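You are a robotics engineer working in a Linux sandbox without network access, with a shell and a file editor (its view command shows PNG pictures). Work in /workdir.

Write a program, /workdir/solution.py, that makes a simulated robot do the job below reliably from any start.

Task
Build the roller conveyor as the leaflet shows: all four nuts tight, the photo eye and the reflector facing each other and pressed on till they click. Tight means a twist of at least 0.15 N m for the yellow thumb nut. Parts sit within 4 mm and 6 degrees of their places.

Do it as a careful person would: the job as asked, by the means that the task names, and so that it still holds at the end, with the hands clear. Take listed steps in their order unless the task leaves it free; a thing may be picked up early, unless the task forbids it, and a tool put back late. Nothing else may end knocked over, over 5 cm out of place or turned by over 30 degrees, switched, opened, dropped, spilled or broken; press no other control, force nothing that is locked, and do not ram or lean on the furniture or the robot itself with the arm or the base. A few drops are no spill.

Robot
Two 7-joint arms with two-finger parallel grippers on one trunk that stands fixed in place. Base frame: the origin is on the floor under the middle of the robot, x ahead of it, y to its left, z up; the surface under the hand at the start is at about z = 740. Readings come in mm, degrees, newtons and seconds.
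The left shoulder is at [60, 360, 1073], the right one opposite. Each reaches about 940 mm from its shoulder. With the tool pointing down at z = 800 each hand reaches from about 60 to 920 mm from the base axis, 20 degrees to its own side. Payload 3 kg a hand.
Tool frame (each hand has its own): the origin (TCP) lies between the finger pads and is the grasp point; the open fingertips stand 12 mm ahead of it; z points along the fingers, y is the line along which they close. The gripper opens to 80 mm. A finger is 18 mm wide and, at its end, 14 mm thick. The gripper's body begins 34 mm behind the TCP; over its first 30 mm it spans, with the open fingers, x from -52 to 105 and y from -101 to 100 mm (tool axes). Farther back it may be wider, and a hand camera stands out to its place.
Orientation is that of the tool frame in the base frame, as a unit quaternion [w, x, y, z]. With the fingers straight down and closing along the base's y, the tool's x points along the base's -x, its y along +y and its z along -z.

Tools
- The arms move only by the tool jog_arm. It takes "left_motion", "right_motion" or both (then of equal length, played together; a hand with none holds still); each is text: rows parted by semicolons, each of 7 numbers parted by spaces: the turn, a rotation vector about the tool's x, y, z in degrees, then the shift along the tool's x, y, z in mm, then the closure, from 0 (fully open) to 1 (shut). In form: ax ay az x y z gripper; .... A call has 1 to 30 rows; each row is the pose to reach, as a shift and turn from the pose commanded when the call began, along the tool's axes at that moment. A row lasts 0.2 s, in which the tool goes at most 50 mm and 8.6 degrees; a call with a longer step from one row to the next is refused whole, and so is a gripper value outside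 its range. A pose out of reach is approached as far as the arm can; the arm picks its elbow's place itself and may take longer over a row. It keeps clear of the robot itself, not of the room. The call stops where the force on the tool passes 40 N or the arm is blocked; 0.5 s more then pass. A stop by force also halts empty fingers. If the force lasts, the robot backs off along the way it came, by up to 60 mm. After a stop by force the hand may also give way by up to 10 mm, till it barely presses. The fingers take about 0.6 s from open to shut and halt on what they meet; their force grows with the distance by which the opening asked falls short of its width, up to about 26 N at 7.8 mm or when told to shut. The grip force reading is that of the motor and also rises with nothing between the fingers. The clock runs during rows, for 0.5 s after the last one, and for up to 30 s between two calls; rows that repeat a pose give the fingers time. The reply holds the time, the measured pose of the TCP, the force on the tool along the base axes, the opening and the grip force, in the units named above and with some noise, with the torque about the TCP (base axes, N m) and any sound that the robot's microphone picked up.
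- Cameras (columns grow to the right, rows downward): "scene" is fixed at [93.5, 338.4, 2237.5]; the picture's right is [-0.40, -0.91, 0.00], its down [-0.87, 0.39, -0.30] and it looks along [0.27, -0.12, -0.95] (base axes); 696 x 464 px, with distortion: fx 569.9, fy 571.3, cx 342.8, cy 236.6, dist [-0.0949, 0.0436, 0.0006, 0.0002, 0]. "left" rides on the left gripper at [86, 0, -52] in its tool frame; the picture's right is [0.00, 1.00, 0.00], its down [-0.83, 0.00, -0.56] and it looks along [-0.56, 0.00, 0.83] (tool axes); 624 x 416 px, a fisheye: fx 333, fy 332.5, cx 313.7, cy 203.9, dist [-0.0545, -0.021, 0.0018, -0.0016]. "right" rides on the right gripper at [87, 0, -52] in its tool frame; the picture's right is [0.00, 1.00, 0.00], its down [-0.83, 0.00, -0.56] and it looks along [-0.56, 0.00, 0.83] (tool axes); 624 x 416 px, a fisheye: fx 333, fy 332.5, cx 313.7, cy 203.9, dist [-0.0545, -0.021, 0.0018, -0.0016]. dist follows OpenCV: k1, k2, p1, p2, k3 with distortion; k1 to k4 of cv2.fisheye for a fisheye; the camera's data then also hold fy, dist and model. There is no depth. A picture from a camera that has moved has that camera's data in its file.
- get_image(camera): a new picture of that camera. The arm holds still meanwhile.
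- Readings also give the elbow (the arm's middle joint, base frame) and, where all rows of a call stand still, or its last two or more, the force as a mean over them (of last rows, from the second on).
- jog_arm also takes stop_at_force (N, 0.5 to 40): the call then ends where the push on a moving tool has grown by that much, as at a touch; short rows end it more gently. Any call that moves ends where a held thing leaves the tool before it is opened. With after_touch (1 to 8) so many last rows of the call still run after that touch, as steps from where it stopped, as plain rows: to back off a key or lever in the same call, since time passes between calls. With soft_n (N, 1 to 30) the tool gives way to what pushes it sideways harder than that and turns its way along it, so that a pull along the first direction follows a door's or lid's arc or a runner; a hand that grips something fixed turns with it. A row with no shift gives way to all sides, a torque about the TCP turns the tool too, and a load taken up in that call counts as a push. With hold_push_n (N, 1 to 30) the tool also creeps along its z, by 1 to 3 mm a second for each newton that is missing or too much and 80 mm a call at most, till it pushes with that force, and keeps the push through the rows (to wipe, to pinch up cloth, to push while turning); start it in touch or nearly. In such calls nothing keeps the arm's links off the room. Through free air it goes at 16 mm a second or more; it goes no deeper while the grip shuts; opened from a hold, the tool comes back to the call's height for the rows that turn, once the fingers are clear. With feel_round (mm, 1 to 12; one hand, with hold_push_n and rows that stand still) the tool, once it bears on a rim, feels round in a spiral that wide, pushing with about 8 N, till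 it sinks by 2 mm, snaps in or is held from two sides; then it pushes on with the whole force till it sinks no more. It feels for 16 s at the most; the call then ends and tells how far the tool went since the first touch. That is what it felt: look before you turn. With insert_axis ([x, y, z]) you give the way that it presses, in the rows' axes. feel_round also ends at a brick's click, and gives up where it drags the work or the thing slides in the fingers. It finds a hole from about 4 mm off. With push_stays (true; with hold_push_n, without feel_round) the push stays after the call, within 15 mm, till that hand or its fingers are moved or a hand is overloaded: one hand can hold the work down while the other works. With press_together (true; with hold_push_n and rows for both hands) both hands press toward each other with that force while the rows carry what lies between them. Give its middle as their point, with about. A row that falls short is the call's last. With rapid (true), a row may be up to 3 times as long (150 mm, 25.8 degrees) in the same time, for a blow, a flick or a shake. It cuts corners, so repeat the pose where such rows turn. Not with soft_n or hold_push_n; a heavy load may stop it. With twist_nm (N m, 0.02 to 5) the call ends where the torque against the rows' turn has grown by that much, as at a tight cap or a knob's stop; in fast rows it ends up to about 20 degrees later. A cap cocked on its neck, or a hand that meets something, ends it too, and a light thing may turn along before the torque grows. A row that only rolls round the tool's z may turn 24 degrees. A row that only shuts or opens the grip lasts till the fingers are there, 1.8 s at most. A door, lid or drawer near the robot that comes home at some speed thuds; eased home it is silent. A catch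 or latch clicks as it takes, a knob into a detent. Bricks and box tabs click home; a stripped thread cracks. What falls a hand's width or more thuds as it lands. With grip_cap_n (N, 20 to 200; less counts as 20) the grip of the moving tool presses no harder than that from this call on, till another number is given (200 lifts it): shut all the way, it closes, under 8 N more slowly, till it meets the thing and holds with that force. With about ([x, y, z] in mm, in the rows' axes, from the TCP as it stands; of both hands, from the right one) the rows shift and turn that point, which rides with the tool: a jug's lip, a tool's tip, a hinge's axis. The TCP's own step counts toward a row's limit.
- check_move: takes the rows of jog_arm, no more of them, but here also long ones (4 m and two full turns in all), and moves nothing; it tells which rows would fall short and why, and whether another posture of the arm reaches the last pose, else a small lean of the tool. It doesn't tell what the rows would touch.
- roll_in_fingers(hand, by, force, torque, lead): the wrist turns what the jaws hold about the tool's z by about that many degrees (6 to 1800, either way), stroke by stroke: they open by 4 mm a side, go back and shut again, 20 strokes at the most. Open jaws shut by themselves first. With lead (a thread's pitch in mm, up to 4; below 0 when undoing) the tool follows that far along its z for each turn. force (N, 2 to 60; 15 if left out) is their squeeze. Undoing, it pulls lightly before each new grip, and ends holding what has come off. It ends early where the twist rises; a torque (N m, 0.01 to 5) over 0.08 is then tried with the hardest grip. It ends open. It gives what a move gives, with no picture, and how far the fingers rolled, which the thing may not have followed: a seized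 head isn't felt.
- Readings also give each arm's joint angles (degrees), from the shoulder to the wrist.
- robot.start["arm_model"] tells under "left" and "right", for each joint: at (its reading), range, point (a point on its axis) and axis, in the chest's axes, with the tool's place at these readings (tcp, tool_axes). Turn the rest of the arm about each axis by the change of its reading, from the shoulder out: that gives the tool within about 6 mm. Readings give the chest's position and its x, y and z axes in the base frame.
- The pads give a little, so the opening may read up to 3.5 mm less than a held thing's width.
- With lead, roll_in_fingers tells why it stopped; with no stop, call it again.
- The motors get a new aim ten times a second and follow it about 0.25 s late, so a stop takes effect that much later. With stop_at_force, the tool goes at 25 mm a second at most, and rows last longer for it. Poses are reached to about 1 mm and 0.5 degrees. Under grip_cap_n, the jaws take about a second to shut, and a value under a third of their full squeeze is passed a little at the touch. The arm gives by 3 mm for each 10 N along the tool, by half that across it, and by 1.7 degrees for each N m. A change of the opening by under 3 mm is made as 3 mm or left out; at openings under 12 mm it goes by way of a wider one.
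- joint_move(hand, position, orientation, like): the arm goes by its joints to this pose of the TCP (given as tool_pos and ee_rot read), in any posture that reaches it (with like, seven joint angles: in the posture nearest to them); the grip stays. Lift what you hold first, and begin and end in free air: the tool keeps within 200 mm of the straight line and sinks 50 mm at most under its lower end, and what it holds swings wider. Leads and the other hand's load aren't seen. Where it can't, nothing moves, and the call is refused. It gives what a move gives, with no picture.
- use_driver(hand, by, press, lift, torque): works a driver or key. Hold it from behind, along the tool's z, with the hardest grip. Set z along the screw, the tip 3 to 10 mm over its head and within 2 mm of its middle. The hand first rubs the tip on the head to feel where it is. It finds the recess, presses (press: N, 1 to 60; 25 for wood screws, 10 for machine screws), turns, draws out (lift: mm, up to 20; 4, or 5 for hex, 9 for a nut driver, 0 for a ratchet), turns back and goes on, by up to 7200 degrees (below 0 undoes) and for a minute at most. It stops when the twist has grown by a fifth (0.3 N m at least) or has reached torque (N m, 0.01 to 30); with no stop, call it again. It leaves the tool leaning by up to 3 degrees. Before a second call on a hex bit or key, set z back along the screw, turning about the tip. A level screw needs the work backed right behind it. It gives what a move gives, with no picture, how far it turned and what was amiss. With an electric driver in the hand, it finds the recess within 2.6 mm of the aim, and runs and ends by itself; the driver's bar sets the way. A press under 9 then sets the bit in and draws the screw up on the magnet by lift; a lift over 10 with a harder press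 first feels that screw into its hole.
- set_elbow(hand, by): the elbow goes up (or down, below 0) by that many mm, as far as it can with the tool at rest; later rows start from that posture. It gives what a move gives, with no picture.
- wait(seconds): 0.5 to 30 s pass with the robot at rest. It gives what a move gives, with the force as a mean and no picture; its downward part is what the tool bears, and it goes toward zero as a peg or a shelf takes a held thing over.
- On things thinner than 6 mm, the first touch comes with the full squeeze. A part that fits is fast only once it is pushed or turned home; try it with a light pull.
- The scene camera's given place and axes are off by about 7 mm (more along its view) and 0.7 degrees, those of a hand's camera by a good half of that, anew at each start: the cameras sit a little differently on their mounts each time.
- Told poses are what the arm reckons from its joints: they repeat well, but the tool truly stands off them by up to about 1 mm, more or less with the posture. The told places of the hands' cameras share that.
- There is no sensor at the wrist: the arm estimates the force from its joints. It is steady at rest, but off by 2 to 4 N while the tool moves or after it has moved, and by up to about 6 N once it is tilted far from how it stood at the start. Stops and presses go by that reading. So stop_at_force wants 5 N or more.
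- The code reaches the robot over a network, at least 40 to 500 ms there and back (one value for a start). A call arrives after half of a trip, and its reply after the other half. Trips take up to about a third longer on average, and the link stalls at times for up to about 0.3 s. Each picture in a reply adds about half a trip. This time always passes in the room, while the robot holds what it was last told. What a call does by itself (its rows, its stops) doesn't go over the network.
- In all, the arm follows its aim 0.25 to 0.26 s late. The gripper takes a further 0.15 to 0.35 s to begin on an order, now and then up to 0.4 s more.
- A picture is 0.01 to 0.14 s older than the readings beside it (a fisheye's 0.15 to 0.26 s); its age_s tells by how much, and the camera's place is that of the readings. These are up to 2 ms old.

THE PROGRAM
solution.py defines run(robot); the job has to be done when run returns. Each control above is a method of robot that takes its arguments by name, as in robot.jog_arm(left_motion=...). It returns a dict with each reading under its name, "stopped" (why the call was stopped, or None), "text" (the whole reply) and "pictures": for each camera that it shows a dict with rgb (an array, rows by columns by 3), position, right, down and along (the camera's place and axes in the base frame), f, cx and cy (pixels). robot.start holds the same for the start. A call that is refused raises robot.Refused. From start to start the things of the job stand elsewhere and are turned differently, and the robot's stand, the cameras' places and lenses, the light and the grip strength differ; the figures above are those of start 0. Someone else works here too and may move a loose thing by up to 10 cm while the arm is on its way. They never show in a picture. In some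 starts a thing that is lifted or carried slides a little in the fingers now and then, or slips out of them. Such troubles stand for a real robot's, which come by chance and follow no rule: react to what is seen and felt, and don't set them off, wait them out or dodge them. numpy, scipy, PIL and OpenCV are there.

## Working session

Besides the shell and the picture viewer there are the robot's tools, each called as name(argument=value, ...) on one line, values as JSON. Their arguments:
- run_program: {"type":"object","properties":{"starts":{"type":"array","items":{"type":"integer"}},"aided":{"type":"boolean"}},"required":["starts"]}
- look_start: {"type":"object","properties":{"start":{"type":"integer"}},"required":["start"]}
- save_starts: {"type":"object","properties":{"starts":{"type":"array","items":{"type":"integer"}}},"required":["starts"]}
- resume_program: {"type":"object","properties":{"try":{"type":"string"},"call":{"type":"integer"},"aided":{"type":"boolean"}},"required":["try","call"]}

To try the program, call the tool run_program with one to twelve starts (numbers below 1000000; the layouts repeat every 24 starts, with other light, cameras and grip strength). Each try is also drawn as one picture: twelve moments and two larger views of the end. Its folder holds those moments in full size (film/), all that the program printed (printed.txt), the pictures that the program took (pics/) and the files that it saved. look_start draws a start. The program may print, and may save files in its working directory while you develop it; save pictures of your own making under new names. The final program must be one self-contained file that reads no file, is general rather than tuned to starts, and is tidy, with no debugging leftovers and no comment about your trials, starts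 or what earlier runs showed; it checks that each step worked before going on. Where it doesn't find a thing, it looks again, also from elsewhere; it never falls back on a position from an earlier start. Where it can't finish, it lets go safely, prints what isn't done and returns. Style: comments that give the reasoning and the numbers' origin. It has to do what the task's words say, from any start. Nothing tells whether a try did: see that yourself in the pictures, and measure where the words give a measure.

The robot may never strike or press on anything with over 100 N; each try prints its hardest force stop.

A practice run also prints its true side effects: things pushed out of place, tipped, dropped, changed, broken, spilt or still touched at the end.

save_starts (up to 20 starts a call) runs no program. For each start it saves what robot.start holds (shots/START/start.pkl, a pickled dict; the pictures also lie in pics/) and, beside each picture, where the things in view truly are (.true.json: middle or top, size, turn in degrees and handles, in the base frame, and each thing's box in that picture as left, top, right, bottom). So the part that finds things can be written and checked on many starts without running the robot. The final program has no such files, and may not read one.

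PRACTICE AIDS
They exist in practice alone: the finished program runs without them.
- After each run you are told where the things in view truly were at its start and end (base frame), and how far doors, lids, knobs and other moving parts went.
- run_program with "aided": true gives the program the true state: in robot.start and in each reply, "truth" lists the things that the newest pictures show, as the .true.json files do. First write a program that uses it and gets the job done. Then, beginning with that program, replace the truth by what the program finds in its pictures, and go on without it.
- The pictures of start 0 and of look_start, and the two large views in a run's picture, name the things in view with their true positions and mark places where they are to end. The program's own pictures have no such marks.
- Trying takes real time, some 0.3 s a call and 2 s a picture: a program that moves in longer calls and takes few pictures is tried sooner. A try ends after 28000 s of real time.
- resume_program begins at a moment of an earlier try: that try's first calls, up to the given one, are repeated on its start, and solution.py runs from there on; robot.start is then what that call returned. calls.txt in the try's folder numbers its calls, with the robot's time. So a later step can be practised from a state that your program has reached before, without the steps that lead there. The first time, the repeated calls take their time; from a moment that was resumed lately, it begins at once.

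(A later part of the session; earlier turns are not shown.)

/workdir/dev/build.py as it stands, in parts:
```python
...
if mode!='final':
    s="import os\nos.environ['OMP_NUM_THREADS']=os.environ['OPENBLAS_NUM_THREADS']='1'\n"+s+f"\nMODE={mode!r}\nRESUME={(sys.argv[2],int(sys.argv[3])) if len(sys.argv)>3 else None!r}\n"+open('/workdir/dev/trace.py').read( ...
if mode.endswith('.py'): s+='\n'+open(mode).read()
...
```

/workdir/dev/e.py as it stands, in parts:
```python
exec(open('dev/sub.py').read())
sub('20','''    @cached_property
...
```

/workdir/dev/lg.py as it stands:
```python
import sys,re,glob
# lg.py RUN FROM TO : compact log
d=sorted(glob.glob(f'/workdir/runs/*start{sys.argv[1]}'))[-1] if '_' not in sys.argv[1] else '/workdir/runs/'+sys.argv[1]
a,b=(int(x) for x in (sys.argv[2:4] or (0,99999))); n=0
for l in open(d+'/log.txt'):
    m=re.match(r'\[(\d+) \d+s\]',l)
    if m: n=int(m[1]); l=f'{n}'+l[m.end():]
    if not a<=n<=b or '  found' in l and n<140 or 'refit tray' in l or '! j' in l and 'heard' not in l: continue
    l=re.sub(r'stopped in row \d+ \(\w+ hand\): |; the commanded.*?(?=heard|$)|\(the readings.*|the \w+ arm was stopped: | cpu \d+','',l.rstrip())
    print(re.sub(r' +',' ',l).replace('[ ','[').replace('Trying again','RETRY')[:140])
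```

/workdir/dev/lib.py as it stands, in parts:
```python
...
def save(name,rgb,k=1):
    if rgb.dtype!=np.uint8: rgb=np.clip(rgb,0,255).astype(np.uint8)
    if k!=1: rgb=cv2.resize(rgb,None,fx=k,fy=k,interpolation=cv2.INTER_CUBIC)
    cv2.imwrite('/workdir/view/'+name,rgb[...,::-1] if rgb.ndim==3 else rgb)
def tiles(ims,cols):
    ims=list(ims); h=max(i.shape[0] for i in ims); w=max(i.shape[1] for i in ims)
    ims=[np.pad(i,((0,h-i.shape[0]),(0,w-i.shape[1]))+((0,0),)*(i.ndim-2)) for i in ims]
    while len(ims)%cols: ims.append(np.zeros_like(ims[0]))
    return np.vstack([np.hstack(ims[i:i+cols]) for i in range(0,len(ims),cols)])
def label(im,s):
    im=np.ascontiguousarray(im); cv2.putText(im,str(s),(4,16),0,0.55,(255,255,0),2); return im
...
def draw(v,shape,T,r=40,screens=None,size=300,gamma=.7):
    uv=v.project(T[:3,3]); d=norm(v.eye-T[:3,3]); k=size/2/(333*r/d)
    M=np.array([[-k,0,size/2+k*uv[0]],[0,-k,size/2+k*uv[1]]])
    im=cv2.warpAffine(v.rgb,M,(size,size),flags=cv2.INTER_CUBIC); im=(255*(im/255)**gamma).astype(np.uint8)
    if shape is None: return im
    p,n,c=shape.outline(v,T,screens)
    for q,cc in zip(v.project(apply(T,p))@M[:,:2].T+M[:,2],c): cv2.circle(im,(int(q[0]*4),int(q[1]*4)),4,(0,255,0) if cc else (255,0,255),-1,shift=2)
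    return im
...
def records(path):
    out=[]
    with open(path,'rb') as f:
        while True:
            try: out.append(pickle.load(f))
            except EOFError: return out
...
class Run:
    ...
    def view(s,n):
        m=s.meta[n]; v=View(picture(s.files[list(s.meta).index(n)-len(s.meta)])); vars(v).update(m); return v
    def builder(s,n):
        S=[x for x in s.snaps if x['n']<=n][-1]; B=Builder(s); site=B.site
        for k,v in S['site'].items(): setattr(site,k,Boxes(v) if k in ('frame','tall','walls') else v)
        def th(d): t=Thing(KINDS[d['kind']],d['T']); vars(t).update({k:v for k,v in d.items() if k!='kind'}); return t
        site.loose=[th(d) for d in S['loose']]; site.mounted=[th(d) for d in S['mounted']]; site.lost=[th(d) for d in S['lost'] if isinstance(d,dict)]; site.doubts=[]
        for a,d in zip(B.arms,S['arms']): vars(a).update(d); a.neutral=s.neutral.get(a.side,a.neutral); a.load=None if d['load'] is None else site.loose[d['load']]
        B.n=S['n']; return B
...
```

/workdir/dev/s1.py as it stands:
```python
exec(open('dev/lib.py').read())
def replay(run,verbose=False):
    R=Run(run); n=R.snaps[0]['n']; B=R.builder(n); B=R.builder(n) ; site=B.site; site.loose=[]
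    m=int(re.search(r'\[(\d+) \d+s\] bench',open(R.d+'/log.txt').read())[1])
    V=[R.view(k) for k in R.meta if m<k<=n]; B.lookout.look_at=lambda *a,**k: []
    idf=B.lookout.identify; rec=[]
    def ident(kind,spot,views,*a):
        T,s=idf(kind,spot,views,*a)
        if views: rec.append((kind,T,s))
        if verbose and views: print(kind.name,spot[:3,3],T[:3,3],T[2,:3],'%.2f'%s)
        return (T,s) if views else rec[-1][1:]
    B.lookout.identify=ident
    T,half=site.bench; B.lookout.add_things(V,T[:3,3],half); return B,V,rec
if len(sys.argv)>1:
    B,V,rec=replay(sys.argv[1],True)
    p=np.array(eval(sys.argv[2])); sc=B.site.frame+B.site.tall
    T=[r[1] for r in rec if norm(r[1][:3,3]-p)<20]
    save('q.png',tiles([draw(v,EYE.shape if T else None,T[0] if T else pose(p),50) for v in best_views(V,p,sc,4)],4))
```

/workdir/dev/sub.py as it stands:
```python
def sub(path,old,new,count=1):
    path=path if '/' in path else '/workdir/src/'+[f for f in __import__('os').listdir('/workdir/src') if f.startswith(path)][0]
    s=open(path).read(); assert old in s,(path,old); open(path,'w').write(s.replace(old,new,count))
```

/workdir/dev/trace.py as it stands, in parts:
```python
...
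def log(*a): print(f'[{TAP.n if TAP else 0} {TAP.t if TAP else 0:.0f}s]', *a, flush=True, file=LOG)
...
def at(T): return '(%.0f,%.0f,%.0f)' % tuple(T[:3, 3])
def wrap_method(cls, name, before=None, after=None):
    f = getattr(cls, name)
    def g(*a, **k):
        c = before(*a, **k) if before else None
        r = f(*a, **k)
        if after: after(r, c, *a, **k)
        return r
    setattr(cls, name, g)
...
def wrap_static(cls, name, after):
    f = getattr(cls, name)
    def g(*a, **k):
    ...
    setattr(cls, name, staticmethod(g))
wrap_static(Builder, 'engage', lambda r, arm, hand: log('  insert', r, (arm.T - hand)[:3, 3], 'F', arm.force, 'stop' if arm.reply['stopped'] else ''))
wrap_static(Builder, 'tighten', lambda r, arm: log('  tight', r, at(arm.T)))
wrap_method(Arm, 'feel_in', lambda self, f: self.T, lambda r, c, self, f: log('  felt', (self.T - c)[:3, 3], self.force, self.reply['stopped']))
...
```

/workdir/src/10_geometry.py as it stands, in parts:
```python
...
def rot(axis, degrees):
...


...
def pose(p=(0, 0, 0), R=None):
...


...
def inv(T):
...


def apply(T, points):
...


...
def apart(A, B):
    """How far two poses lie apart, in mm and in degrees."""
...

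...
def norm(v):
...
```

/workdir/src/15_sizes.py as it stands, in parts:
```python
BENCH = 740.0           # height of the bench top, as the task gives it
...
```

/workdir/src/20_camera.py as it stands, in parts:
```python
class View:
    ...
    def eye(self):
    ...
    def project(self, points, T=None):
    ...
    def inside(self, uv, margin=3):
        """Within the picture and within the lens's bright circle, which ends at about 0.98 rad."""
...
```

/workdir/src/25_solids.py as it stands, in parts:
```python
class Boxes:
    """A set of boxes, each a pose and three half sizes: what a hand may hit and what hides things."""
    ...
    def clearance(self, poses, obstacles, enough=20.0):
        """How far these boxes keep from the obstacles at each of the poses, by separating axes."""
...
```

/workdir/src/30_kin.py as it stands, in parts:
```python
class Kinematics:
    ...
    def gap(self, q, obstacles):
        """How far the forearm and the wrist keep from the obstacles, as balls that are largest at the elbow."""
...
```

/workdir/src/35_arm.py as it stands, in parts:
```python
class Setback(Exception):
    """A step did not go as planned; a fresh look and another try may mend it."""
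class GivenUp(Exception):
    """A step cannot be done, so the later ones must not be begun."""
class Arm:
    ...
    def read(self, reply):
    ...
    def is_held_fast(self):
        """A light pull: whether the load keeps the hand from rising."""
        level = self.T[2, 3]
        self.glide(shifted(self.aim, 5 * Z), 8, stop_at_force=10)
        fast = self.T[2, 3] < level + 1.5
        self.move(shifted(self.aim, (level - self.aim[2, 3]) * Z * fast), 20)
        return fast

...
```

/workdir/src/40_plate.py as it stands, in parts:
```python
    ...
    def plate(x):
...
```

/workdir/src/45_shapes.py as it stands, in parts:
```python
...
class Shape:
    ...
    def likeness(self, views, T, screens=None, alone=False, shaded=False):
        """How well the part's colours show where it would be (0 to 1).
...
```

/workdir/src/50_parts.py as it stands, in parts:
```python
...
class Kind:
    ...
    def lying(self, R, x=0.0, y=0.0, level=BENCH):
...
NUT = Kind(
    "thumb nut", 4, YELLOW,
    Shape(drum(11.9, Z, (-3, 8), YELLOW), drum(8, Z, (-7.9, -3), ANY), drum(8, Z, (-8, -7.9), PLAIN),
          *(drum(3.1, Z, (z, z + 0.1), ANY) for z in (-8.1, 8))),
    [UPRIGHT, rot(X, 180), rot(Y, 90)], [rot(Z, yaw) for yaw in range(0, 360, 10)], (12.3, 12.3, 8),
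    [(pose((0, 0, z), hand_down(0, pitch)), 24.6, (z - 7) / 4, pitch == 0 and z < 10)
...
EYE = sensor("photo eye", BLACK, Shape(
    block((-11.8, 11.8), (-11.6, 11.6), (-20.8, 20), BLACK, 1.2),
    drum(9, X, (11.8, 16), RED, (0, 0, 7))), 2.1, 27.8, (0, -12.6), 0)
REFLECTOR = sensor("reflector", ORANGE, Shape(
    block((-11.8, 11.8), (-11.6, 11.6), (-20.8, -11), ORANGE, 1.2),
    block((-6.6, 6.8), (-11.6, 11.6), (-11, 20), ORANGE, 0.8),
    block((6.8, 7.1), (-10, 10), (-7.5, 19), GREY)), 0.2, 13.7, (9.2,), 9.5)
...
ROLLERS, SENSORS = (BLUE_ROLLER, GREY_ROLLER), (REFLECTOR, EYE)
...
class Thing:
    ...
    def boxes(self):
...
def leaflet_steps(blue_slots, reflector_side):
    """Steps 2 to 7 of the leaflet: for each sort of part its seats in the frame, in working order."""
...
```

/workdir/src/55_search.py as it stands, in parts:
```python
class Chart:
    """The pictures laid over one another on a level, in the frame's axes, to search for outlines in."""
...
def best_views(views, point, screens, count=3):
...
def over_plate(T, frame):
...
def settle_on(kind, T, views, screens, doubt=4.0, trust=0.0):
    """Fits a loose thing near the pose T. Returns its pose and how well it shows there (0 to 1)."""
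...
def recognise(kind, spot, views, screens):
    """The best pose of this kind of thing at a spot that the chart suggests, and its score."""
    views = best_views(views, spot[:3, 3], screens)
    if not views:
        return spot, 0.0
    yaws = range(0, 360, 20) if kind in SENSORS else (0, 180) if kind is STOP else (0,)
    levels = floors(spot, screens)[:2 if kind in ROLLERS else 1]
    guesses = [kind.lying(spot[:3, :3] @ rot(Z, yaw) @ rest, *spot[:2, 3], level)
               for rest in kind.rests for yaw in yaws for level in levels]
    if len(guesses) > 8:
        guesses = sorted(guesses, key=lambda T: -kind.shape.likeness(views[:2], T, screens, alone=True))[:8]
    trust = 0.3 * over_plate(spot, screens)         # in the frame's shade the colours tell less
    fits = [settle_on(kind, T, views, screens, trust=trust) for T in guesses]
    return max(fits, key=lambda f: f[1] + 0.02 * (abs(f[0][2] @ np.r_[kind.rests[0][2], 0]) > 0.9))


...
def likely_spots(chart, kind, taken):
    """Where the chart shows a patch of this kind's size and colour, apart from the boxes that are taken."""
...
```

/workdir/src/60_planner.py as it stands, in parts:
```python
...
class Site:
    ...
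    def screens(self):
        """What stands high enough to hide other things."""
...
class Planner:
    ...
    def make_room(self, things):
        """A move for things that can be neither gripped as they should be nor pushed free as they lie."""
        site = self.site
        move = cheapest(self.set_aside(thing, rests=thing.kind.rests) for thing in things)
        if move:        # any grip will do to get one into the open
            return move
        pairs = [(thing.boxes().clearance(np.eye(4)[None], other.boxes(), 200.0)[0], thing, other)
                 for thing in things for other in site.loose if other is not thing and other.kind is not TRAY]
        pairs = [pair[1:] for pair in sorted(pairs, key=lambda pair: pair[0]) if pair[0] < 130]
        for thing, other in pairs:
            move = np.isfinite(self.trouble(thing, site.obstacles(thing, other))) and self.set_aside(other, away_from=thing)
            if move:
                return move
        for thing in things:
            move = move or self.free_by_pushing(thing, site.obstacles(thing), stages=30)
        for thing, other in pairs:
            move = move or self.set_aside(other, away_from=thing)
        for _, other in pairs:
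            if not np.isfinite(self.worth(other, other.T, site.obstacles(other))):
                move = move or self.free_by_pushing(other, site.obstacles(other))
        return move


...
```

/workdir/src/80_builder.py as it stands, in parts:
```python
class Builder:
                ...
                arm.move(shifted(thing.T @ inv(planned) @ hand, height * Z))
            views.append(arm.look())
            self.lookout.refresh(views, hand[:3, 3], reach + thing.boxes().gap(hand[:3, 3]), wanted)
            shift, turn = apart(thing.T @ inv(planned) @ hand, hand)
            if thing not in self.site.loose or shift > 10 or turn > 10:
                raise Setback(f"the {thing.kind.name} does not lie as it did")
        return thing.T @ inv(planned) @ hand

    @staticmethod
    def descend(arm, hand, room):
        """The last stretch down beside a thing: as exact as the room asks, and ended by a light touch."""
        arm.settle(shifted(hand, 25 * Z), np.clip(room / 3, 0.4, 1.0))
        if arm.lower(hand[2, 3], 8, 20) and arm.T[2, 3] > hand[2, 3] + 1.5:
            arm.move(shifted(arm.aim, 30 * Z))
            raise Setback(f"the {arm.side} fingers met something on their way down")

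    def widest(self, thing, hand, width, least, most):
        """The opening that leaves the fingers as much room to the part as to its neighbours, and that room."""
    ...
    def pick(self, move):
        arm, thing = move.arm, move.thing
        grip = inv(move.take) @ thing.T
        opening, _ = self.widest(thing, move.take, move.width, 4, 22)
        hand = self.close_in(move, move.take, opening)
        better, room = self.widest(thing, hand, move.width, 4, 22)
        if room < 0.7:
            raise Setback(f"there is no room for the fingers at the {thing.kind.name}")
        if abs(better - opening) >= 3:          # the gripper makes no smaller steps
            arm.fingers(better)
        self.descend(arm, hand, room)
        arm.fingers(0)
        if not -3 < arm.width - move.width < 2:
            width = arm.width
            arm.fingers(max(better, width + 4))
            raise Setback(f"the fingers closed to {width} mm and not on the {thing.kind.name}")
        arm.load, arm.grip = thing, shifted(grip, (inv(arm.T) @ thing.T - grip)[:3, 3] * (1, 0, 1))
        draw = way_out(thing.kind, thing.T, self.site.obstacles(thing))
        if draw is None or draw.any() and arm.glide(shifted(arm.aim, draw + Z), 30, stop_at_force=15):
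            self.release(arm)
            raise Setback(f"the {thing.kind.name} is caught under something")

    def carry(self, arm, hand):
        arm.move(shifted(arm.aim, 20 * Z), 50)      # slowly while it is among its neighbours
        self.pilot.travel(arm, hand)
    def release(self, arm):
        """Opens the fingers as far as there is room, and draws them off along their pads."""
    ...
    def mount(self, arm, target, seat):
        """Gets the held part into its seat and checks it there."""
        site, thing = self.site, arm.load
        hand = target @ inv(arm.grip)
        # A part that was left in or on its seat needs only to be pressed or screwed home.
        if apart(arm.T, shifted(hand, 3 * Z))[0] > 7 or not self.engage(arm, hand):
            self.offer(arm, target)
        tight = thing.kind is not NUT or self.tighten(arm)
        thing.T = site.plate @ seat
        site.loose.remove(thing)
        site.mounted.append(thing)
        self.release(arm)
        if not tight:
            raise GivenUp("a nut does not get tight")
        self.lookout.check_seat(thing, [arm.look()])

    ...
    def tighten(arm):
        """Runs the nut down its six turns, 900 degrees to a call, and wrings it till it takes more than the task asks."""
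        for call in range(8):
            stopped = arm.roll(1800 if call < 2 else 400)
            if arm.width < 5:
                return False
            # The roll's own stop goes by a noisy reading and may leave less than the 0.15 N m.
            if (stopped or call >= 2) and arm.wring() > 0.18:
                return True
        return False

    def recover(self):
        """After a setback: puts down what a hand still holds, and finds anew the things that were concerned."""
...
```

```bash
cd /workdir; python dev/lg.py 035_start116 410 470 | grep -v refit; cat > /tmp/t3.py <<'E'
exec(open('dev/lib.py').read())
rows=[]
for d in sorted(glob.glob('runs/03[5689]_start*')):
    if not glob.glob(d+'/replies.pkl') or glob.glob(d+'/origin.txt'): continue
    Rs=records(d+'/replies.pkl')
    for i,(name,a,o) in enumerate(Rs):
        if name=='jog_arm' and a.get('hold_push_n')==4:
            side='left' if 'left_motion' in a else 'right'
            g=lambda k,f:Rs[k][2][side+f][2]
            try: rows.append((d[5:],i,g(i,'_tool_pos')-g(i-1,'_tool_pos'),g(i,'_ft_force'),g(i+1,'_tool_pos')-g(i,'_tool_pos'),g(i+1,'_ft_force'),bool(Rs[i+1][2]['stopped']),Rs[i+3][0]))
            except Exception as e: pass
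A=np.array([r[2:7] for r in rows],float); print(len(A)); print(np.percentile(A,[0,2,10,50,90,98,100],axis=0))
for r in rows:
    if not r[6] or r[4]>0.9 or r[5]>-6: print(r[0],r[1],np.array(r[2:7]),r[7])
E
OMP_NUM_THREADS=1 python /tmp/t3.py | head -70
```

```text
422 load [0.6 0. 0.3] [-0. -0. -0.]
428 insert True [0.2 -0.8 8.6] F [2.3 -3.9 3.6]
431 ! roll_in_fingers the twist at the wrist rose to the torque asked for
441 twist 0.31
441 tight True (617,85,843)
446 seat thumb nut [0.8 -0.5 0.4] [0.3 0.2 0. ] 0.95
446 PICK left thumb nut (627,432,748) -> (617,-143,834) lean 0 cost 0.0
464 load [0.4 0.2 0.5] [0. 0. 0.]
470 insert True [1. 0.9 5.9] F [0.5 3.5 2.9]
159
[[ -3.3    0.4    0.   -10.6    0.  ]
 [ -1.87   1.03   0.    -8.98   0.  ]
 [ -0.52   2.1    0.    -7.82   0.  ]
 [ -0.3    3.7    0.    -5.3    0.  ]
 [ -0.1    5.52   0.1    0.1    1.  ]
 [  0.08   6.08   3.17   1.47   1.  ]
 [  0.2    6.6    6.1    3.2    1.  ]]
035_start109 450 [-0.4  5.9  0.1 -4.7  0. ] roll_in_fingers
035_start109 497 [-0.3  2.9  0.  -4.6  0. ] roll_in_fingers
035_start109 554 [-0.3  3.4  0.1 -7.8  0. ] roll_in_fingers
035_start109 598 [-0.5  3.4  0.1 -5.3  0. ] roll_in_fingers
035_start110 467 [-3.3  3.2  0.  -7.3  0. ] roll_in_fingers
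035_start110 522 [-0.4  4.2  0.1 -6.   0. ] roll_in_fingers
035_start110 563 [-0.4  4.3  0.  -7.1  0. ] roll_in_fingers
035_start110 605 [-0.5  4.2  0.  -7.3  0. ] roll_in_fingers
035_start111 491 [-0.4  3.   0.  -6.4  0. ] roll_in_fingers
035_start111 533 [-0.4  4.4  0.  -5.2  0. ] roll_in_fingers
035_start111 575 [-0.3  4.7  0.  -6.2  0. ] roll_in_fingers
035_start111 642 [-1.9  5.3  0.  -5.1  0. ] roll_in_fingers
035_start112 482 [0.1 3.7 2.4 0.2 0. ] jog_arm
035_start112 494 [-0.3  2.2  0.1 -5.3  0. ] roll_in_fingers
035_start112 537 [-1.7  2.6  0.  -5.   0. ] roll_in_fingers
035_start112 586 [-0.4  4.7  0.1 -7.2  0. ] roll_in_fingers
035_start112 667 [-0.4  2.6  0.  -6.8  0. ] roll_in_fingers
035_start113 440 [ 0.   1.4  0.1 -6.3  0. ] roll_in_fingers
035_start113 482 [-2.   2.4  0.  -5.3  0. ] roll_in_fingers
035_start113 524 [-0.1  2.9  0.  -7.3  0. ] roll_in_fingers
035_start113 579 [-0.7  6.   0.1 -6.2  0. ] roll_in_fingers
035_start114 551 [-0.2  3.6  0.  -4.6  0. ] roll_in_fingers
035_start114 595 [-0.2  4.1  0.  -5.8  0. ] roll_in_fingers
035_start114 637 [-0.2  3.6  0.  -8.6  0. ] roll_in_fingers
035_start114 680 [-0.4  5.5  0.  -4.1  0. ] roll_in_fingers
035_start115 487 [-0.3  3.   0.   1.5  1. ] roll_in_fingers
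035_start115 534 [-0.2  2.2  0.  -7.1  0. ] roll_in_fingers
035_start115 576 [-0.3  6.1  0.   3.2  1. ] roll_in_fingers
035_start115 618 [-0.4  3.   0.  -5.   0. ] roll_in_fingers
035_start116 426 [-0.3  3.8  0.  -5.1  0. ] roll_in_fingers
035_start116 468 [-0.1  4.8  0.  -3.9  0. ] roll_in_fingers
035_start116 511 [-0.3  3.   0.1 -7.4  0. ] roll_in_fingers
035_start116 578 [-1.7  4.7  0.  -5.9  0. ] roll_in_fingers
035_start117 476 [-0.6  3.9  0.  -4.7  0. ] roll_in_fingers
035_start117 515 [-0.3  2.7  0.   0.1  1. ] roll_in_fingers
035_start117 557 [-1.2  3.2  4.9  0.1  0. ] jog_arm
035_start117 573 [0.  4.3 3.2 1.1 0. ] jog_arm
035_start117 583 [-0.4  3.5  0.1 -1.5  1. ] roll_in_fingers
035_start117 657 [-0.3  2.8  0.  -7.8  0. ] roll_in_fingers
035_start118 498 [-0.2  5.3  0.  -4.1  0. ] roll_in_fingers
035_start118 542 [-0.1  0.4  0.  -9.9  0. ] roll_in_fingers
035_start118 583 [-0.2  6.   0.  -6.3  0. ] roll_in_fingers
035_start118 651 [-0.3  1.7  0.1 -8.5  0. ] roll_in_fingers
035_start119 426 [-0.3  2.1  0.  -6.6  0. ] roll_in_fingers
035_start119 470 [-0.2  2.6  0.  -5.3  0. ] roll_in_fingers
035_start119 514 [-0.3  2.8  0.  -1.3  1. ] roll_in_fingers
035_start119 580 [-0.3  3.7  0.  -7.2  0. ] roll_in_fingers
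036_start120 503 [-0.3  4.7  0.1 -4.1  0. ] roll_in_fingers
036_start120 544 [-0.4  3.   0.1 -8.7  0. ] roll_in_fingers
036_start120 589 [-0.1  2.   0.   1.3  1. ] roll_in_fingers
036_start120 631 [-0.3  4.5  0.   0.4  1. ] roll_in_fingers
036_start121 472 [-0.3  3.5  0.  -4.7  0. ] roll_in_fingers
036_start121 515 [-0.2  2.8  0.  -5.8  0. ] roll_in_fingers
036_start121 559 [-0.9  3.9  0.  -5.5  0. ] roll_in_fingers
036_start121 602 [-0.3  5.2  0.  -2.8  0. ] roll_in_fingers
036_start122 460 [-0.4  5.8  0.1 -6.2  0. ] roll_in_fingers
036_start122 504 [-0.2  3.7  0.  -4.1  0. ] roll_in_fingers
036_start122 546 [-0.3  5.   0.   3.1  1. ] roll_in_fingers
036_start122 593 [-0.3  3.   0.  -5.2  0. ] roll_in_fingers
036_start123 474 [-0.1  4.2  0.  -7.9  0. ] roll_in_fingers
036_start123 515 [ 0.2  3.7  0.  -5.6  0. ] roll_in_fingers
036_start123 563 [-0.2  1.4  0.  -8.   0. ] roll_in_fingersException ignored on flushing sys.stdout:
BrokenPipeError: [Errno 32] Broken pipe
```

```bash
cd /workdir; sed -i 's/if not r\[6\] or r\[4\]>0.9 or r\[5\]>-6/if r[4]>0.15/' /tmp/t3.py; OMP_NUM_THREADS=1 python /tmp/t3.py
```

```text
159
[[ -3.3    0.4    0.   -10.6    0.  ]
 [ -1.87   1.03   0.    -8.98   0.  ]
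 [ -0.52   2.1    0.    -7.82   0.  ]
 [ -0.3    3.7    0.    -5.3    0.  ]
 [ -0.1    5.52   0.1    0.1    1.  ]
 [  0.08   6.08   3.17   1.47   1.  ]
 [  0.2    6.6    6.1    3.2    1.  ]]
035_start112 482 [0.1 3.7 2.4 0.2 0. ] jog_arm
035_start117 557 [-1.2  3.2  4.9  0.1  0. ] jog_arm
035_start117 573 [0.  4.3 3.2 1.1 0. ] jog_arm
038_start10 898 [-0.1  4.3  4.4  0.5  0. ] jog_arm
038_start10 910 [-1.9  1.7  6.1  1.6  0. ] jog_arm
038_start15 1185 [0.1 3.1 3.  0.3 0. ] jog_arm
039_start7 1006 [-0.1  5.3  1.3 -2.   0. ] roll_in_fingers
```

```bash
cd /workdir; cat > /tmp/e5.py <<'E'
exec(open('dev/sub.py').read())
sub('35','''        fast = self.T[2, 3] < level + 1.5
''','''        fast = self.T[2, 3] < level + 0.6       # held, it rises by 0.2 mm at most; free, by 1.3 mm or more
''')
sub('80','''        tight = thing.kind is not NUT or self.tighten(arm)
        thing.T = site.plate @ seat
        site.loose.remove(thing)
        site.mounted.append(thing)
        self.release(arm)
        if not tight:
            raise GivenUp("a nut does not get tight")
''','''        thing.T = site.plate @ seat
        if thing.kind is NUT:
            self.tighten(arm)
        site.loose.remove(thing)
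        site.mounted.append(thing)
        self.release(arm)
''')
sub('80','''    @staticmethod
    def tighten(arm):''','''    def tighten(self, arm):''')
sub('80','''            if arm.width < 5:
                return False
''','''            if arm.width < 5:
                break
''')
sub('80','''> 0.18:
                return True
        return False
''','''> 0.18:
                return
        self.release(arm)
        raise Setback("the nut has come off its stud or does not get tight")
''')
sub('dev/trace.py','''wrap_static(Builder, 'tighten', lambda r, arm: log('  tight', r, at(arm.T)))''','''wrap_method(Builder, 'tighten', after=lambda r, c, self, arm: log('  tight', at(arm.T)))''')
sub('60','''        pairs = [(thing.boxes().clearance(np.eye(4)[None], other.boxes(), 200.0)[0], thing, other)
''','''        pairs = [(min(a.boxes().gap(apply(b.T, b.kind.corners)).min() for a, b in ((thing, other), (other, thing))), thing, other)
''')
E
python /tmp/e5.py; cat > /tmp/t2.py <<'E'
exec(open('dev/lib.py').read())
R=Run('039_start7'); B=R.builder(1352); site=B.site; screens=site.screens(); row=[]
for n in (1352,1374,1396,1416):
    V=[R.view(k) for k in R.meta if n-4<k<=n]; print([v.n for v in V])
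    spot=pose((279,53,753)); views=best_views(V,spot[:3,3],screens); kind=EYE
    out=[]
    for i,rest in enumerate(kind.rests):
        G=[kind.lying(rot(Z,yaw)@rest,279,53) for yaw in range(0,360,20)]
        L=[kind.shape.likeness(views[:2],T,screens,alone=True) for T in G]
        for j in np.argsort(L)[::-1][:2]:
            T,sc=settle_on(kind,G[j],views,screens); out.append((i,j*20,round(L[j],2),round(float(sc),2)))
    print([tuple(map(float,o)) for o in out])
    T,sc=recognise(EYE,spot,V,screens); row+=[draw(v,EYE.shape,T,35) for v in V]
save('q.png',tiles(row,4))
E
OMP_NUM_THREADS=1 python /tmp/t2.py
```

```text
[1349, 1352]
[(0.0, 80.0, 0.75, 0.49), (0.0, 260.0, 0.73, 0.46), (1.0, 260.0, 0.76, 0.43), (1.0, 80.0, 0.74, 0.42), (2.0, 80.0, 0.64, 0.36), (2.0, 260.0, 0.63, 0.36), (3.0, 280.0, 0.85, 0.71), (3.0, 100.0, 0.84, 0.72), (4.0, 100.0, 0.93, 0.79), (4.0, 80.0, 0.87, 0.54), (5.0, 180.0, 0.77, 0.46), (5.0, 80.0, 0.74, 0.46), (6.0, 180.0, 0.78, 0.49), (6.0, 100.0, 0.73, 0.54)]
[1371, 1374]
[(0.0, 100.0, 0.85, 0.89), (0.0, 280.0, 0.77, 0.71), (1.0, 280.0, 0.79, 0.75), (1.0, 100.0, 0.76, 0.73), (2.0, 280.0, 0.65, 0.55), (2.0, 100.0, 0.65, 0.55), (3.0, 280.0, 0.85, 0.75), (3.0, 100.0, 0.85, 0.77), (4.0, 100.0, 0.93, 0.82), (4.0, 280.0, 0.89, 0.8), (5.0, 180.0, 0.78, 0.59), (5.0, 100.0, 0.77, 0.62), (6.0, 180.0, 0.78, 0.63), (6.0, 100.0, 0.77, 0.65)]
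[1393, 1396]
[(0.0, 100.0, 0.86, 0.86), (0.0, 280.0, 0.77, 0.71), (1.0, 280.0, 0.8, 0.73), (1.0, 100.0, 0.76, 0.71), (2.0, 280.0, 0.66, 0.55), (2.0, 100.0, 0.65, 0.55), (3.0, 280.0, 0.87, 0.77), (3.0, 100.0, 0.85, 0.77), (4.0, 100.0, 0.95, 0.82), (4.0, 120.0, 0.9, 0.76), (5.0, 120.0, 0.79, 0.53), (5.0, 200.0, 0.77, 0.62), (6.0, 120.0, 0.79, 0.58), (6.0, 180.0, 0.78, 0.64)]
[1413, 1416]
[(0.0, 100.0, 0.9, 0.91), (0.0, 80.0, 0.79, 0.79), (1.0, 100.0, 0.76, 0.72), (1.0, 280.0, 0.75, 0.67), (2.0, 280.0, 0.66, 0.54), (2.0, 100.0, 0.64, 0.56), (3.0, 280.0, 0.87, 0.73), (3.0, 100.0, 0.86, 0.75), (4.0, 280.0, 0.84, 0.69), (4.0, 100.0, 0.83, 0.69), (5.0, 160.0, 0.61, 0.51), (5.0, 140.0, 0.6, 0.43), (6.0, 180.0, 0.64, 0.67), (6.0, 160.0, 0.62, 0.47)]
```

View /workdir/view/q.png

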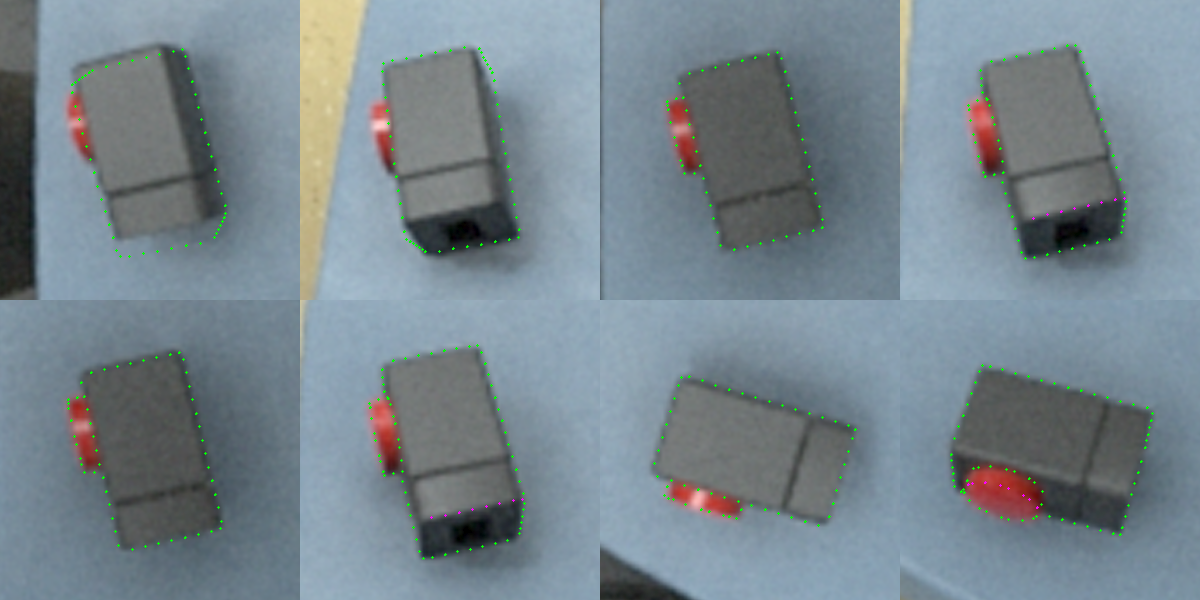

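```bash
cd /workdir; cat > /tmp/e6.py <<'E'
exec(open('dev/sub.py').read())
sub('55','''    guesses = [kind.lying(spot[:3, :3] @ rot(Z, yaw) @ rest, *spot[:2, 3], level)
               for rest in kind.rests for yaw in yaws for level in levels]
    if len(guesses) > 8:
        guesses = sorted(guesses, key=lambda T: -kind.shape.likeness(views[:2], T, screens, alone=True))[:8]
    trust = 0.3 * over_plate(spot, screens)         # in the frame's shade the colours tell less
    fits = [settle_on(kind, T, views, screens, trust=trust) for T in guesses]
    return max(fits, key=lambda f: f[1] + 0.02 * (abs(f[0][2] @ np.r_[kind.rests[0][2], 0]) > 0.9))
''','''    trust, fits = 0.3 * over_plate(spot, screens), []       # in the frame's shade the colours tell less
    for rest in kind.rests:
        # The usual way to lie is favoured, most for the photo eye: on its face it has no lens to match.
        usual = abs(rest[2] @ kind.rests[0][2]) > 0.9
        guesses = [kind.lying(spot[:3, :3] @ rot(Z, yaw) @ rest, *spot[:2, 3], level) for yaw in yaws for level in levels]
        guesses.sort(key=lambda T: -kind.shape.likeness(views[:2], T, screens, alone=True))
        for T in guesses[:2 + 2 * usual]:
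            T, score = settle_on(kind, T, views, screens, trust=trust)
            fits.append((score + usual * (0.05 if kind is EYE else 0.02), T, score))
    return max(fits, key=lambda f: f[0])[1:]
''')
E
python /tmp/e6.py; cat dev/s3.py; cat > /tmp/t4.py <<'E'
exec(open('dev/lib.py').read())
# sensors in the first survey of many runs, against the poses with which they were finally picked
for r in sys.argv[1:]:
    R=Run(r); S=R.snaps[0]; B=R.builder(S['n']); site=B.site
    V=[R.view(k) for k in R.meta if 57<k<=S['n']][-15:]; screens=site.screens()
    T0,half=site.bench; x,y,_=apply(inv(site.plate),T0[:3,3])
    chart=Chart(V,site.plate,BENCH+13,(x-half[0],x+half[0]),(y-half[1],y+half[1]),screens)
    out=r
    for kind in SENSORS:
        ref=[d['T'] for x in R.snaps[1:] for d in x['loose'] if d['kind']==kind.name]
        if not ref: out+=' none'; continue
        spots=[s for s in likely_spots(chart,kind,Boxes()) if norm(s[:2,3]-ref[0][:2,3])<20]
        if not spots: out+=' nospot'; continue
        t=time.time(); T,sc=recognise(kind,spots[0],V,screens)
        out+=' | %s %.2f d %.1f %.0f (%.1fs)'%(kind.name,sc,*apart(T,ref[0]),time.time()-t)
    print(out,flush=True)
E
A=$(ls runs | grep "^03[69]_" | tr '\n' ' '); Bq=$(ls runs | grep "^03[58]_" | tr '\n' ' '); (OMP_NUM_THREADS=1 python /tmp/t4.py $A > /tmp/o1 2>&1 &  OMP_NUM_THREADS=1 python /tmp/t4.py $Bq > /tmp/o2 2>&1; wait); cat /tmp/o1 /tmp/o2
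```

```text
exec(open('dev/s1.py').read().split("if len(sys.argv)>1")[0])
for run in sys.argv[1:]:
    t=time.time()
    try: B,V,rec=replay(run)
    except Exception as e: print(run,'ERR',repr(e)); continue
    site=B.site
    bad=[(k.name,round(s,2)) for k,T,s in rec if s<0.72]
    print(run,'missing',{k.name:c for k,c in site.missing().items() if c},'tries',len(rec),'weak',bad,'%.0fs'%(time.time()-t),flush=True)
036_start120 | reflector 0.95 d 0.0 1 (1.1s) | photo eye 0.82 d 0.0 0 (1.2s)
036_start121 | reflector 0.88 d 0.0 0 (1.0s) | photo eye 0.79 d 0.0 0 (1.0s)
036_start122 | reflector 0.87 d 0.0 0 (1.1s) | photo eye 0.75 d 0.0 0 (1.1s)
036_start123 | reflector 0.88 d 0.0 0 (1.1s) | photo eye 0.85 d 0.0 0 (1.2s)
036_start124 | reflector 0.89 d 0.0 0 (1.0s) | photo eye 0.83 d 0.0 0 (0.9s)
036_start125 | reflector 0.89 d 0.0 0 (1.1s) | photo eye 0.84 d 0.0 0 (1.2s)
036_start126 | reflector 0.81 d 0.2 0 (1.0s) | photo eye 0.78 d 0.0 0 (1.1s)
036_start127 | reflector 0.88 d 0.0 0 (1.0s) | photo eye 0.72 d 0.5 1 (1.1s)
036_start128 | reflector 0.88 d 0.0 0 (1.0s) | photo eye 0.86 d 0.1 2 (1.1s)
036_start136 | reflector 0.91 d 0.0 0 (1.1s) | photo eye 0.74 d 0.0 0 (0.9s)
039_start0 | reflector 0.93 d 0.0 0 (1.0s) none
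039_start1 | reflector 0.90 d 0.1 2 (1.0s) | photo eye 0.76 d 0.0 0 (1.1s)
039_start2 | reflector 0.88 d 0.0 0 (1.0s) | photo eye 0.83 d 0.0 0 (1.1s)
039_start3 | reflector 0.87 d 0.1 180 (1.0s) | photo eye 0.90 d 0.3 3 (1.1s)
039_start4 | reflector 0.89 d 0.0 0 (1.0s) | photo eye 0.84 d 0.0 0 (0.9s)
039_start5 | reflector 0.91 d 0.0 0 (1.0s) | photo eye 0.81 d 0.0 0 (1.2s)
039_start6 | reflector 0.95 d 0.6 1 (1.0s) | photo eye 0.86 d 0.0 0 (1.1s)
039_start7 | reflector 0.87 d 0.0 0 (1.0s) | photo eye 0.76 d 0.1 1 (1.1s)
039_start8 | reflector 0.86 d 0.0 0 (1.1s) | photo eye 0.83 d 0.1 2 (1.1s)
039_start9 | reflector 0.89 d 0.0 0 (1.0s) | photo eye 0.84 d 0.0 1 (1.1s)
035_start108 none none
035_start109 | reflector 0.73 d 0.0 0 (0.9s) | photo eye 0.86 d 0.1 2 (1.1s)
035_start110 | reflector 0.92 d 0.0 0 (1.0s) | photo eye 0.79 d 0.0 1 (1.1s)
035_start111 | reflector 0.92 d 0.0 0 (1.0s) | photo eye 0.81 d 0.0 0 (1.1s)
035_start112 | reflector 0.87 d 0.0 0 (1.1s) | photo eye 0.61 d 0.4 0 (0.9s)
035_start113 | reflector 0.90 d 0.0 1 (1.0s) | photo eye 0.85 d 0.2 1 (1.0s)
035_start114 | reflector 0.85 d 0.0 0 (1.0s) | photo eye 0.88 d 0.0 1 (1.1s)
035_start115 | reflector 0.94 d 0.0 0 (1.0s) | photo eye 0.86 d 0.0 0 (1.1s)
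035_start116 | reflector 0.83 d 0.0 1 (1.0s) | photo eye 0.85 d 4.8 180 (0.5s)
035_start117 | reflector 0.94 d 0.1 0 (1.1s) | photo eye 0.78 d 0.0 0 (1.2s)
035_start118 | reflector 0.82 d 0.3 180 (0.8s) | photo eye 0.72 d 0.4 2 (0.9s)
035_start119 | reflector 0.95 d 0.0 0 (1.0s) | photo eye 0.86 d 0.0 0 (1.1s)
038_start10 | reflector 0.86 d 0.2 180 (1.0s) | photo eye 0.86 d 0.0 0 (1.1s)
038_start11 | reflector 0.88 d 0.0 0 (1.1s) | photo eye 0.81 d 0.0 0 (1.1s)
038_start12 | reflector 0.87 d 0.0 0 (1.0s) | photo eye 0.82 d 0.0 0 (1.1s)
038_start13 | reflector 0.70 d 0.2 180 (0.9s) | photo eye 0.82 d 0.0 0 (1.1s)
038_start14 | reflector 0.92 d 0.0 0 (1.0s) | photo eye 0.76 d 0.0 0 (1.1s)
038_start15 | reflector 0.94 d 0.1 1 (0.9s) | photo eye 0.77 d 0.0 0 (1.1s)
038_start16 | reflector 0.88 d 0.0 0 (1.0s) | photo eye 0.66 d 0.8 0 (0.9s)
038_start17 | reflector 0.73 d 0.0 0 (1.1s) | photo eye 0.79 d 0.0 0 (1.2s)
038_start18 | reflector 0.86 d 0.0 0 (1.1s) | photo eye 0.90 d 0.0 0 (1.2s)
038_start19 | reflector 0.90 d 0.0 0 (1.0s) | photo eye 0.80 d 0.0 0 (1.1s)
```

```bash
cd /workdir; cat > /tmp/t5.py <<'E'
exec(open('dev/lib.py').read())
row=[]
for r,kind in (('039_start3',REFLECTOR),('035_start118',REFLECTOR),('038_start10',REFLECTOR),('038_start13',REFLECTOR),('035_start116',EYE)):
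    R=Run(r); S=R.snaps[0]; B=R.builder(S['n']); site=B.site
    V=[R.view(k) for k in R.meta if 57<k<=S['n']][-15:]; screens=site.screens()
    T0,half=site.bench; x,y,_=apply(inv(site.plate),T0[:3,3])
    chart=Chart(V,site.plate,BENCH+13,(x-half[0],x+half[0]),(y-half[1],y+half[1]),screens)
    ref=[d['T'] for x in R.snaps[1:] for d in x['loose'] if d['kind']==kind.name]
    spots=[s for s in likely_spots(chart,kind,Boxes()) if norm(s[:2,3]-ref[0][:2,3])<20]
    T,sc=recognise(kind,spots[0],V,screens); vs=best_views(V,T[:3,3],screens,3)
    print(r,len(vs),'new',T[:3,0],T[:3,2],sc,'old',ref[0][:3,0],ref[0][:3,2],settle_on(kind,ref[0],vs,screens)[1],[round(kind.shape.likeness(vs,P,screens),2) for P in (T,ref[0])])
    ims=[label(draw(v,kind.shape,T,35,size=200),'new') for v in vs]; ims+=[ims[0]*0]*(3-len(ims))
    ims+=[label(draw(v,kind.shape,ref[0],35,size=200),'old') for v in vs]; ims+=[ims[0]*0]*(6-len(ims))
    row+=ims
save('q.png',tiles(row,6))
E
OMP_NUM_THREADS=1 python /tmp/t5.py
```

```text
039_start3 3 new [ 0.86  0.51 -0.  ] [ 0.51 -0.86  0.  ] 0.8687568360227572 old [-0.86 -0.51 -0.  ] [ 0.51 -0.86  0.  ] 0.7953636148345252 [0.85, 0.78]
035_start118 2 new [ 0.99 -0.13 -0.  ] [-0.13 -0.99  0.  ] 0.8185790415969215 old [-0.99  0.17 -0.  ] [-0.17 -0.99  0.  ] 0.7249651915345036 [0.74, 0.64]
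038_start10 3 new [ 0.96  0.28 -0.  ] [ 0.28 -0.96  0.  ] 0.8592612985742479 old [-0.96 -0.28 -0.  ] [ 0.28 -0.96  0.  ] 0.8328132837795424 [0.83, 0.79]
038_start13 2 new [ 0.24  0.97 -0.  ] [-0.97  0.24  0.  ] 0.7045352542827105 old [-0.22 -0.98 -0.  ] [-0.98  0.22  0.  ] 0.7028460413604806 [0.66, 0.65]
035_start116 1 new [ 0.99 -0.13 -0.  ] [0.13 0.99 0.  ] 0.8479189124043363 old [-0. -0. -1.] [-0.13 -0.99  0.  ] 0.8813778382386854 [0.91, 0.89]
```

View /workdir/view/q.png

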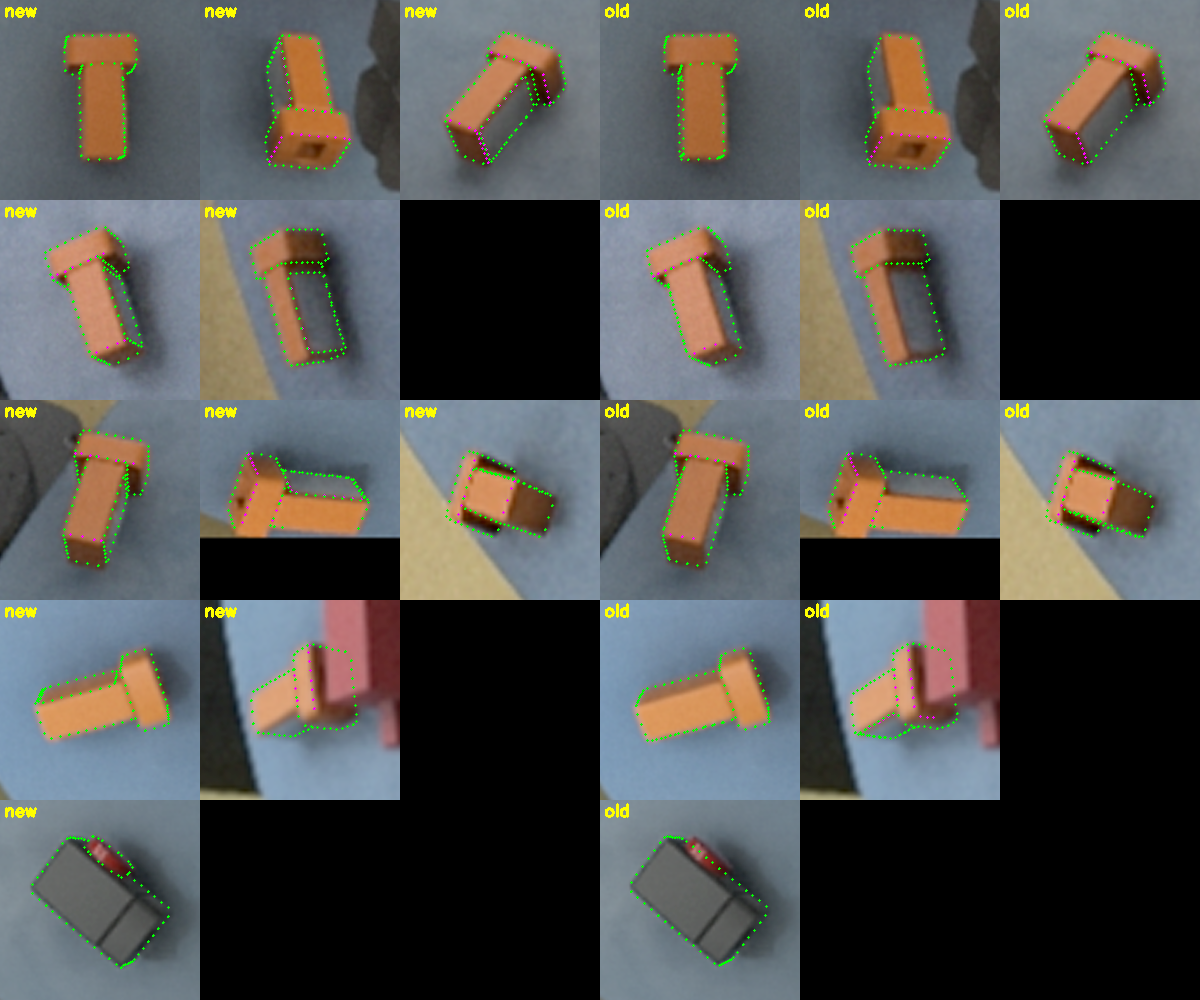

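```bash
cd /workdir; cat > /tmp/t6.py <<'E'
exec(open('dev/lib.py').read())
row=[]
for r in ('039_start3','035_start118','038_start13','036_start120'):
    R=Run(r); L=open(R.d+'/log.txt').read()
    n=[int(x) for x in re.findall(r'\[(\d+) \d+s\]\s+seat reflector',L)]; print(r,n,re.findall(r'seat reflector.*',L))
    if not n: continue
    site=R.builder(n[-1]).site; T=site.plate@leaflet_steps([5,7],1)[5][1][0]
    ks=[k for k in R.meta if k>=n[-1]-12 and R.view(k).inside(R.view(k).project(T[None,:3,3]))[0]][:6]
    ims=[]
    for k in ks:
        v=R.view(k); P=v.tool@v.grip if v.load=='reflector' else T
        ims.append(label(draw(v,None,P,40,size=200),'%d %s'%(k,'front' if (v.eye-P[:3,3])@P[:3,0]>0 else 'back')))
    row+=ims+[ims[0]*0]*(6-len(ims))
save('q.png',tiles(row,6))
E
OMP_NUM_THREADS=1 python /tmp/t6.py
```

```text
039_start3 [856] ['seat reflector [ 0.3  0.7 -0.9] [-0.5  0.3 -0.5] 0.89']
035_start118 [754] ['seat reflector [-0.7  0.7  0.6] [-0.2 -0.6 -0.2] 0.67']
038_start13 [878] ['seat reflector [-0.1 -0.8 -0.6] [0.  0.3 0.5] 0.89']
036_start120 [704] ['seat reflector [-0.2 -1.1 -0.3] [0.3 0.2 0.5] 0.78']
```

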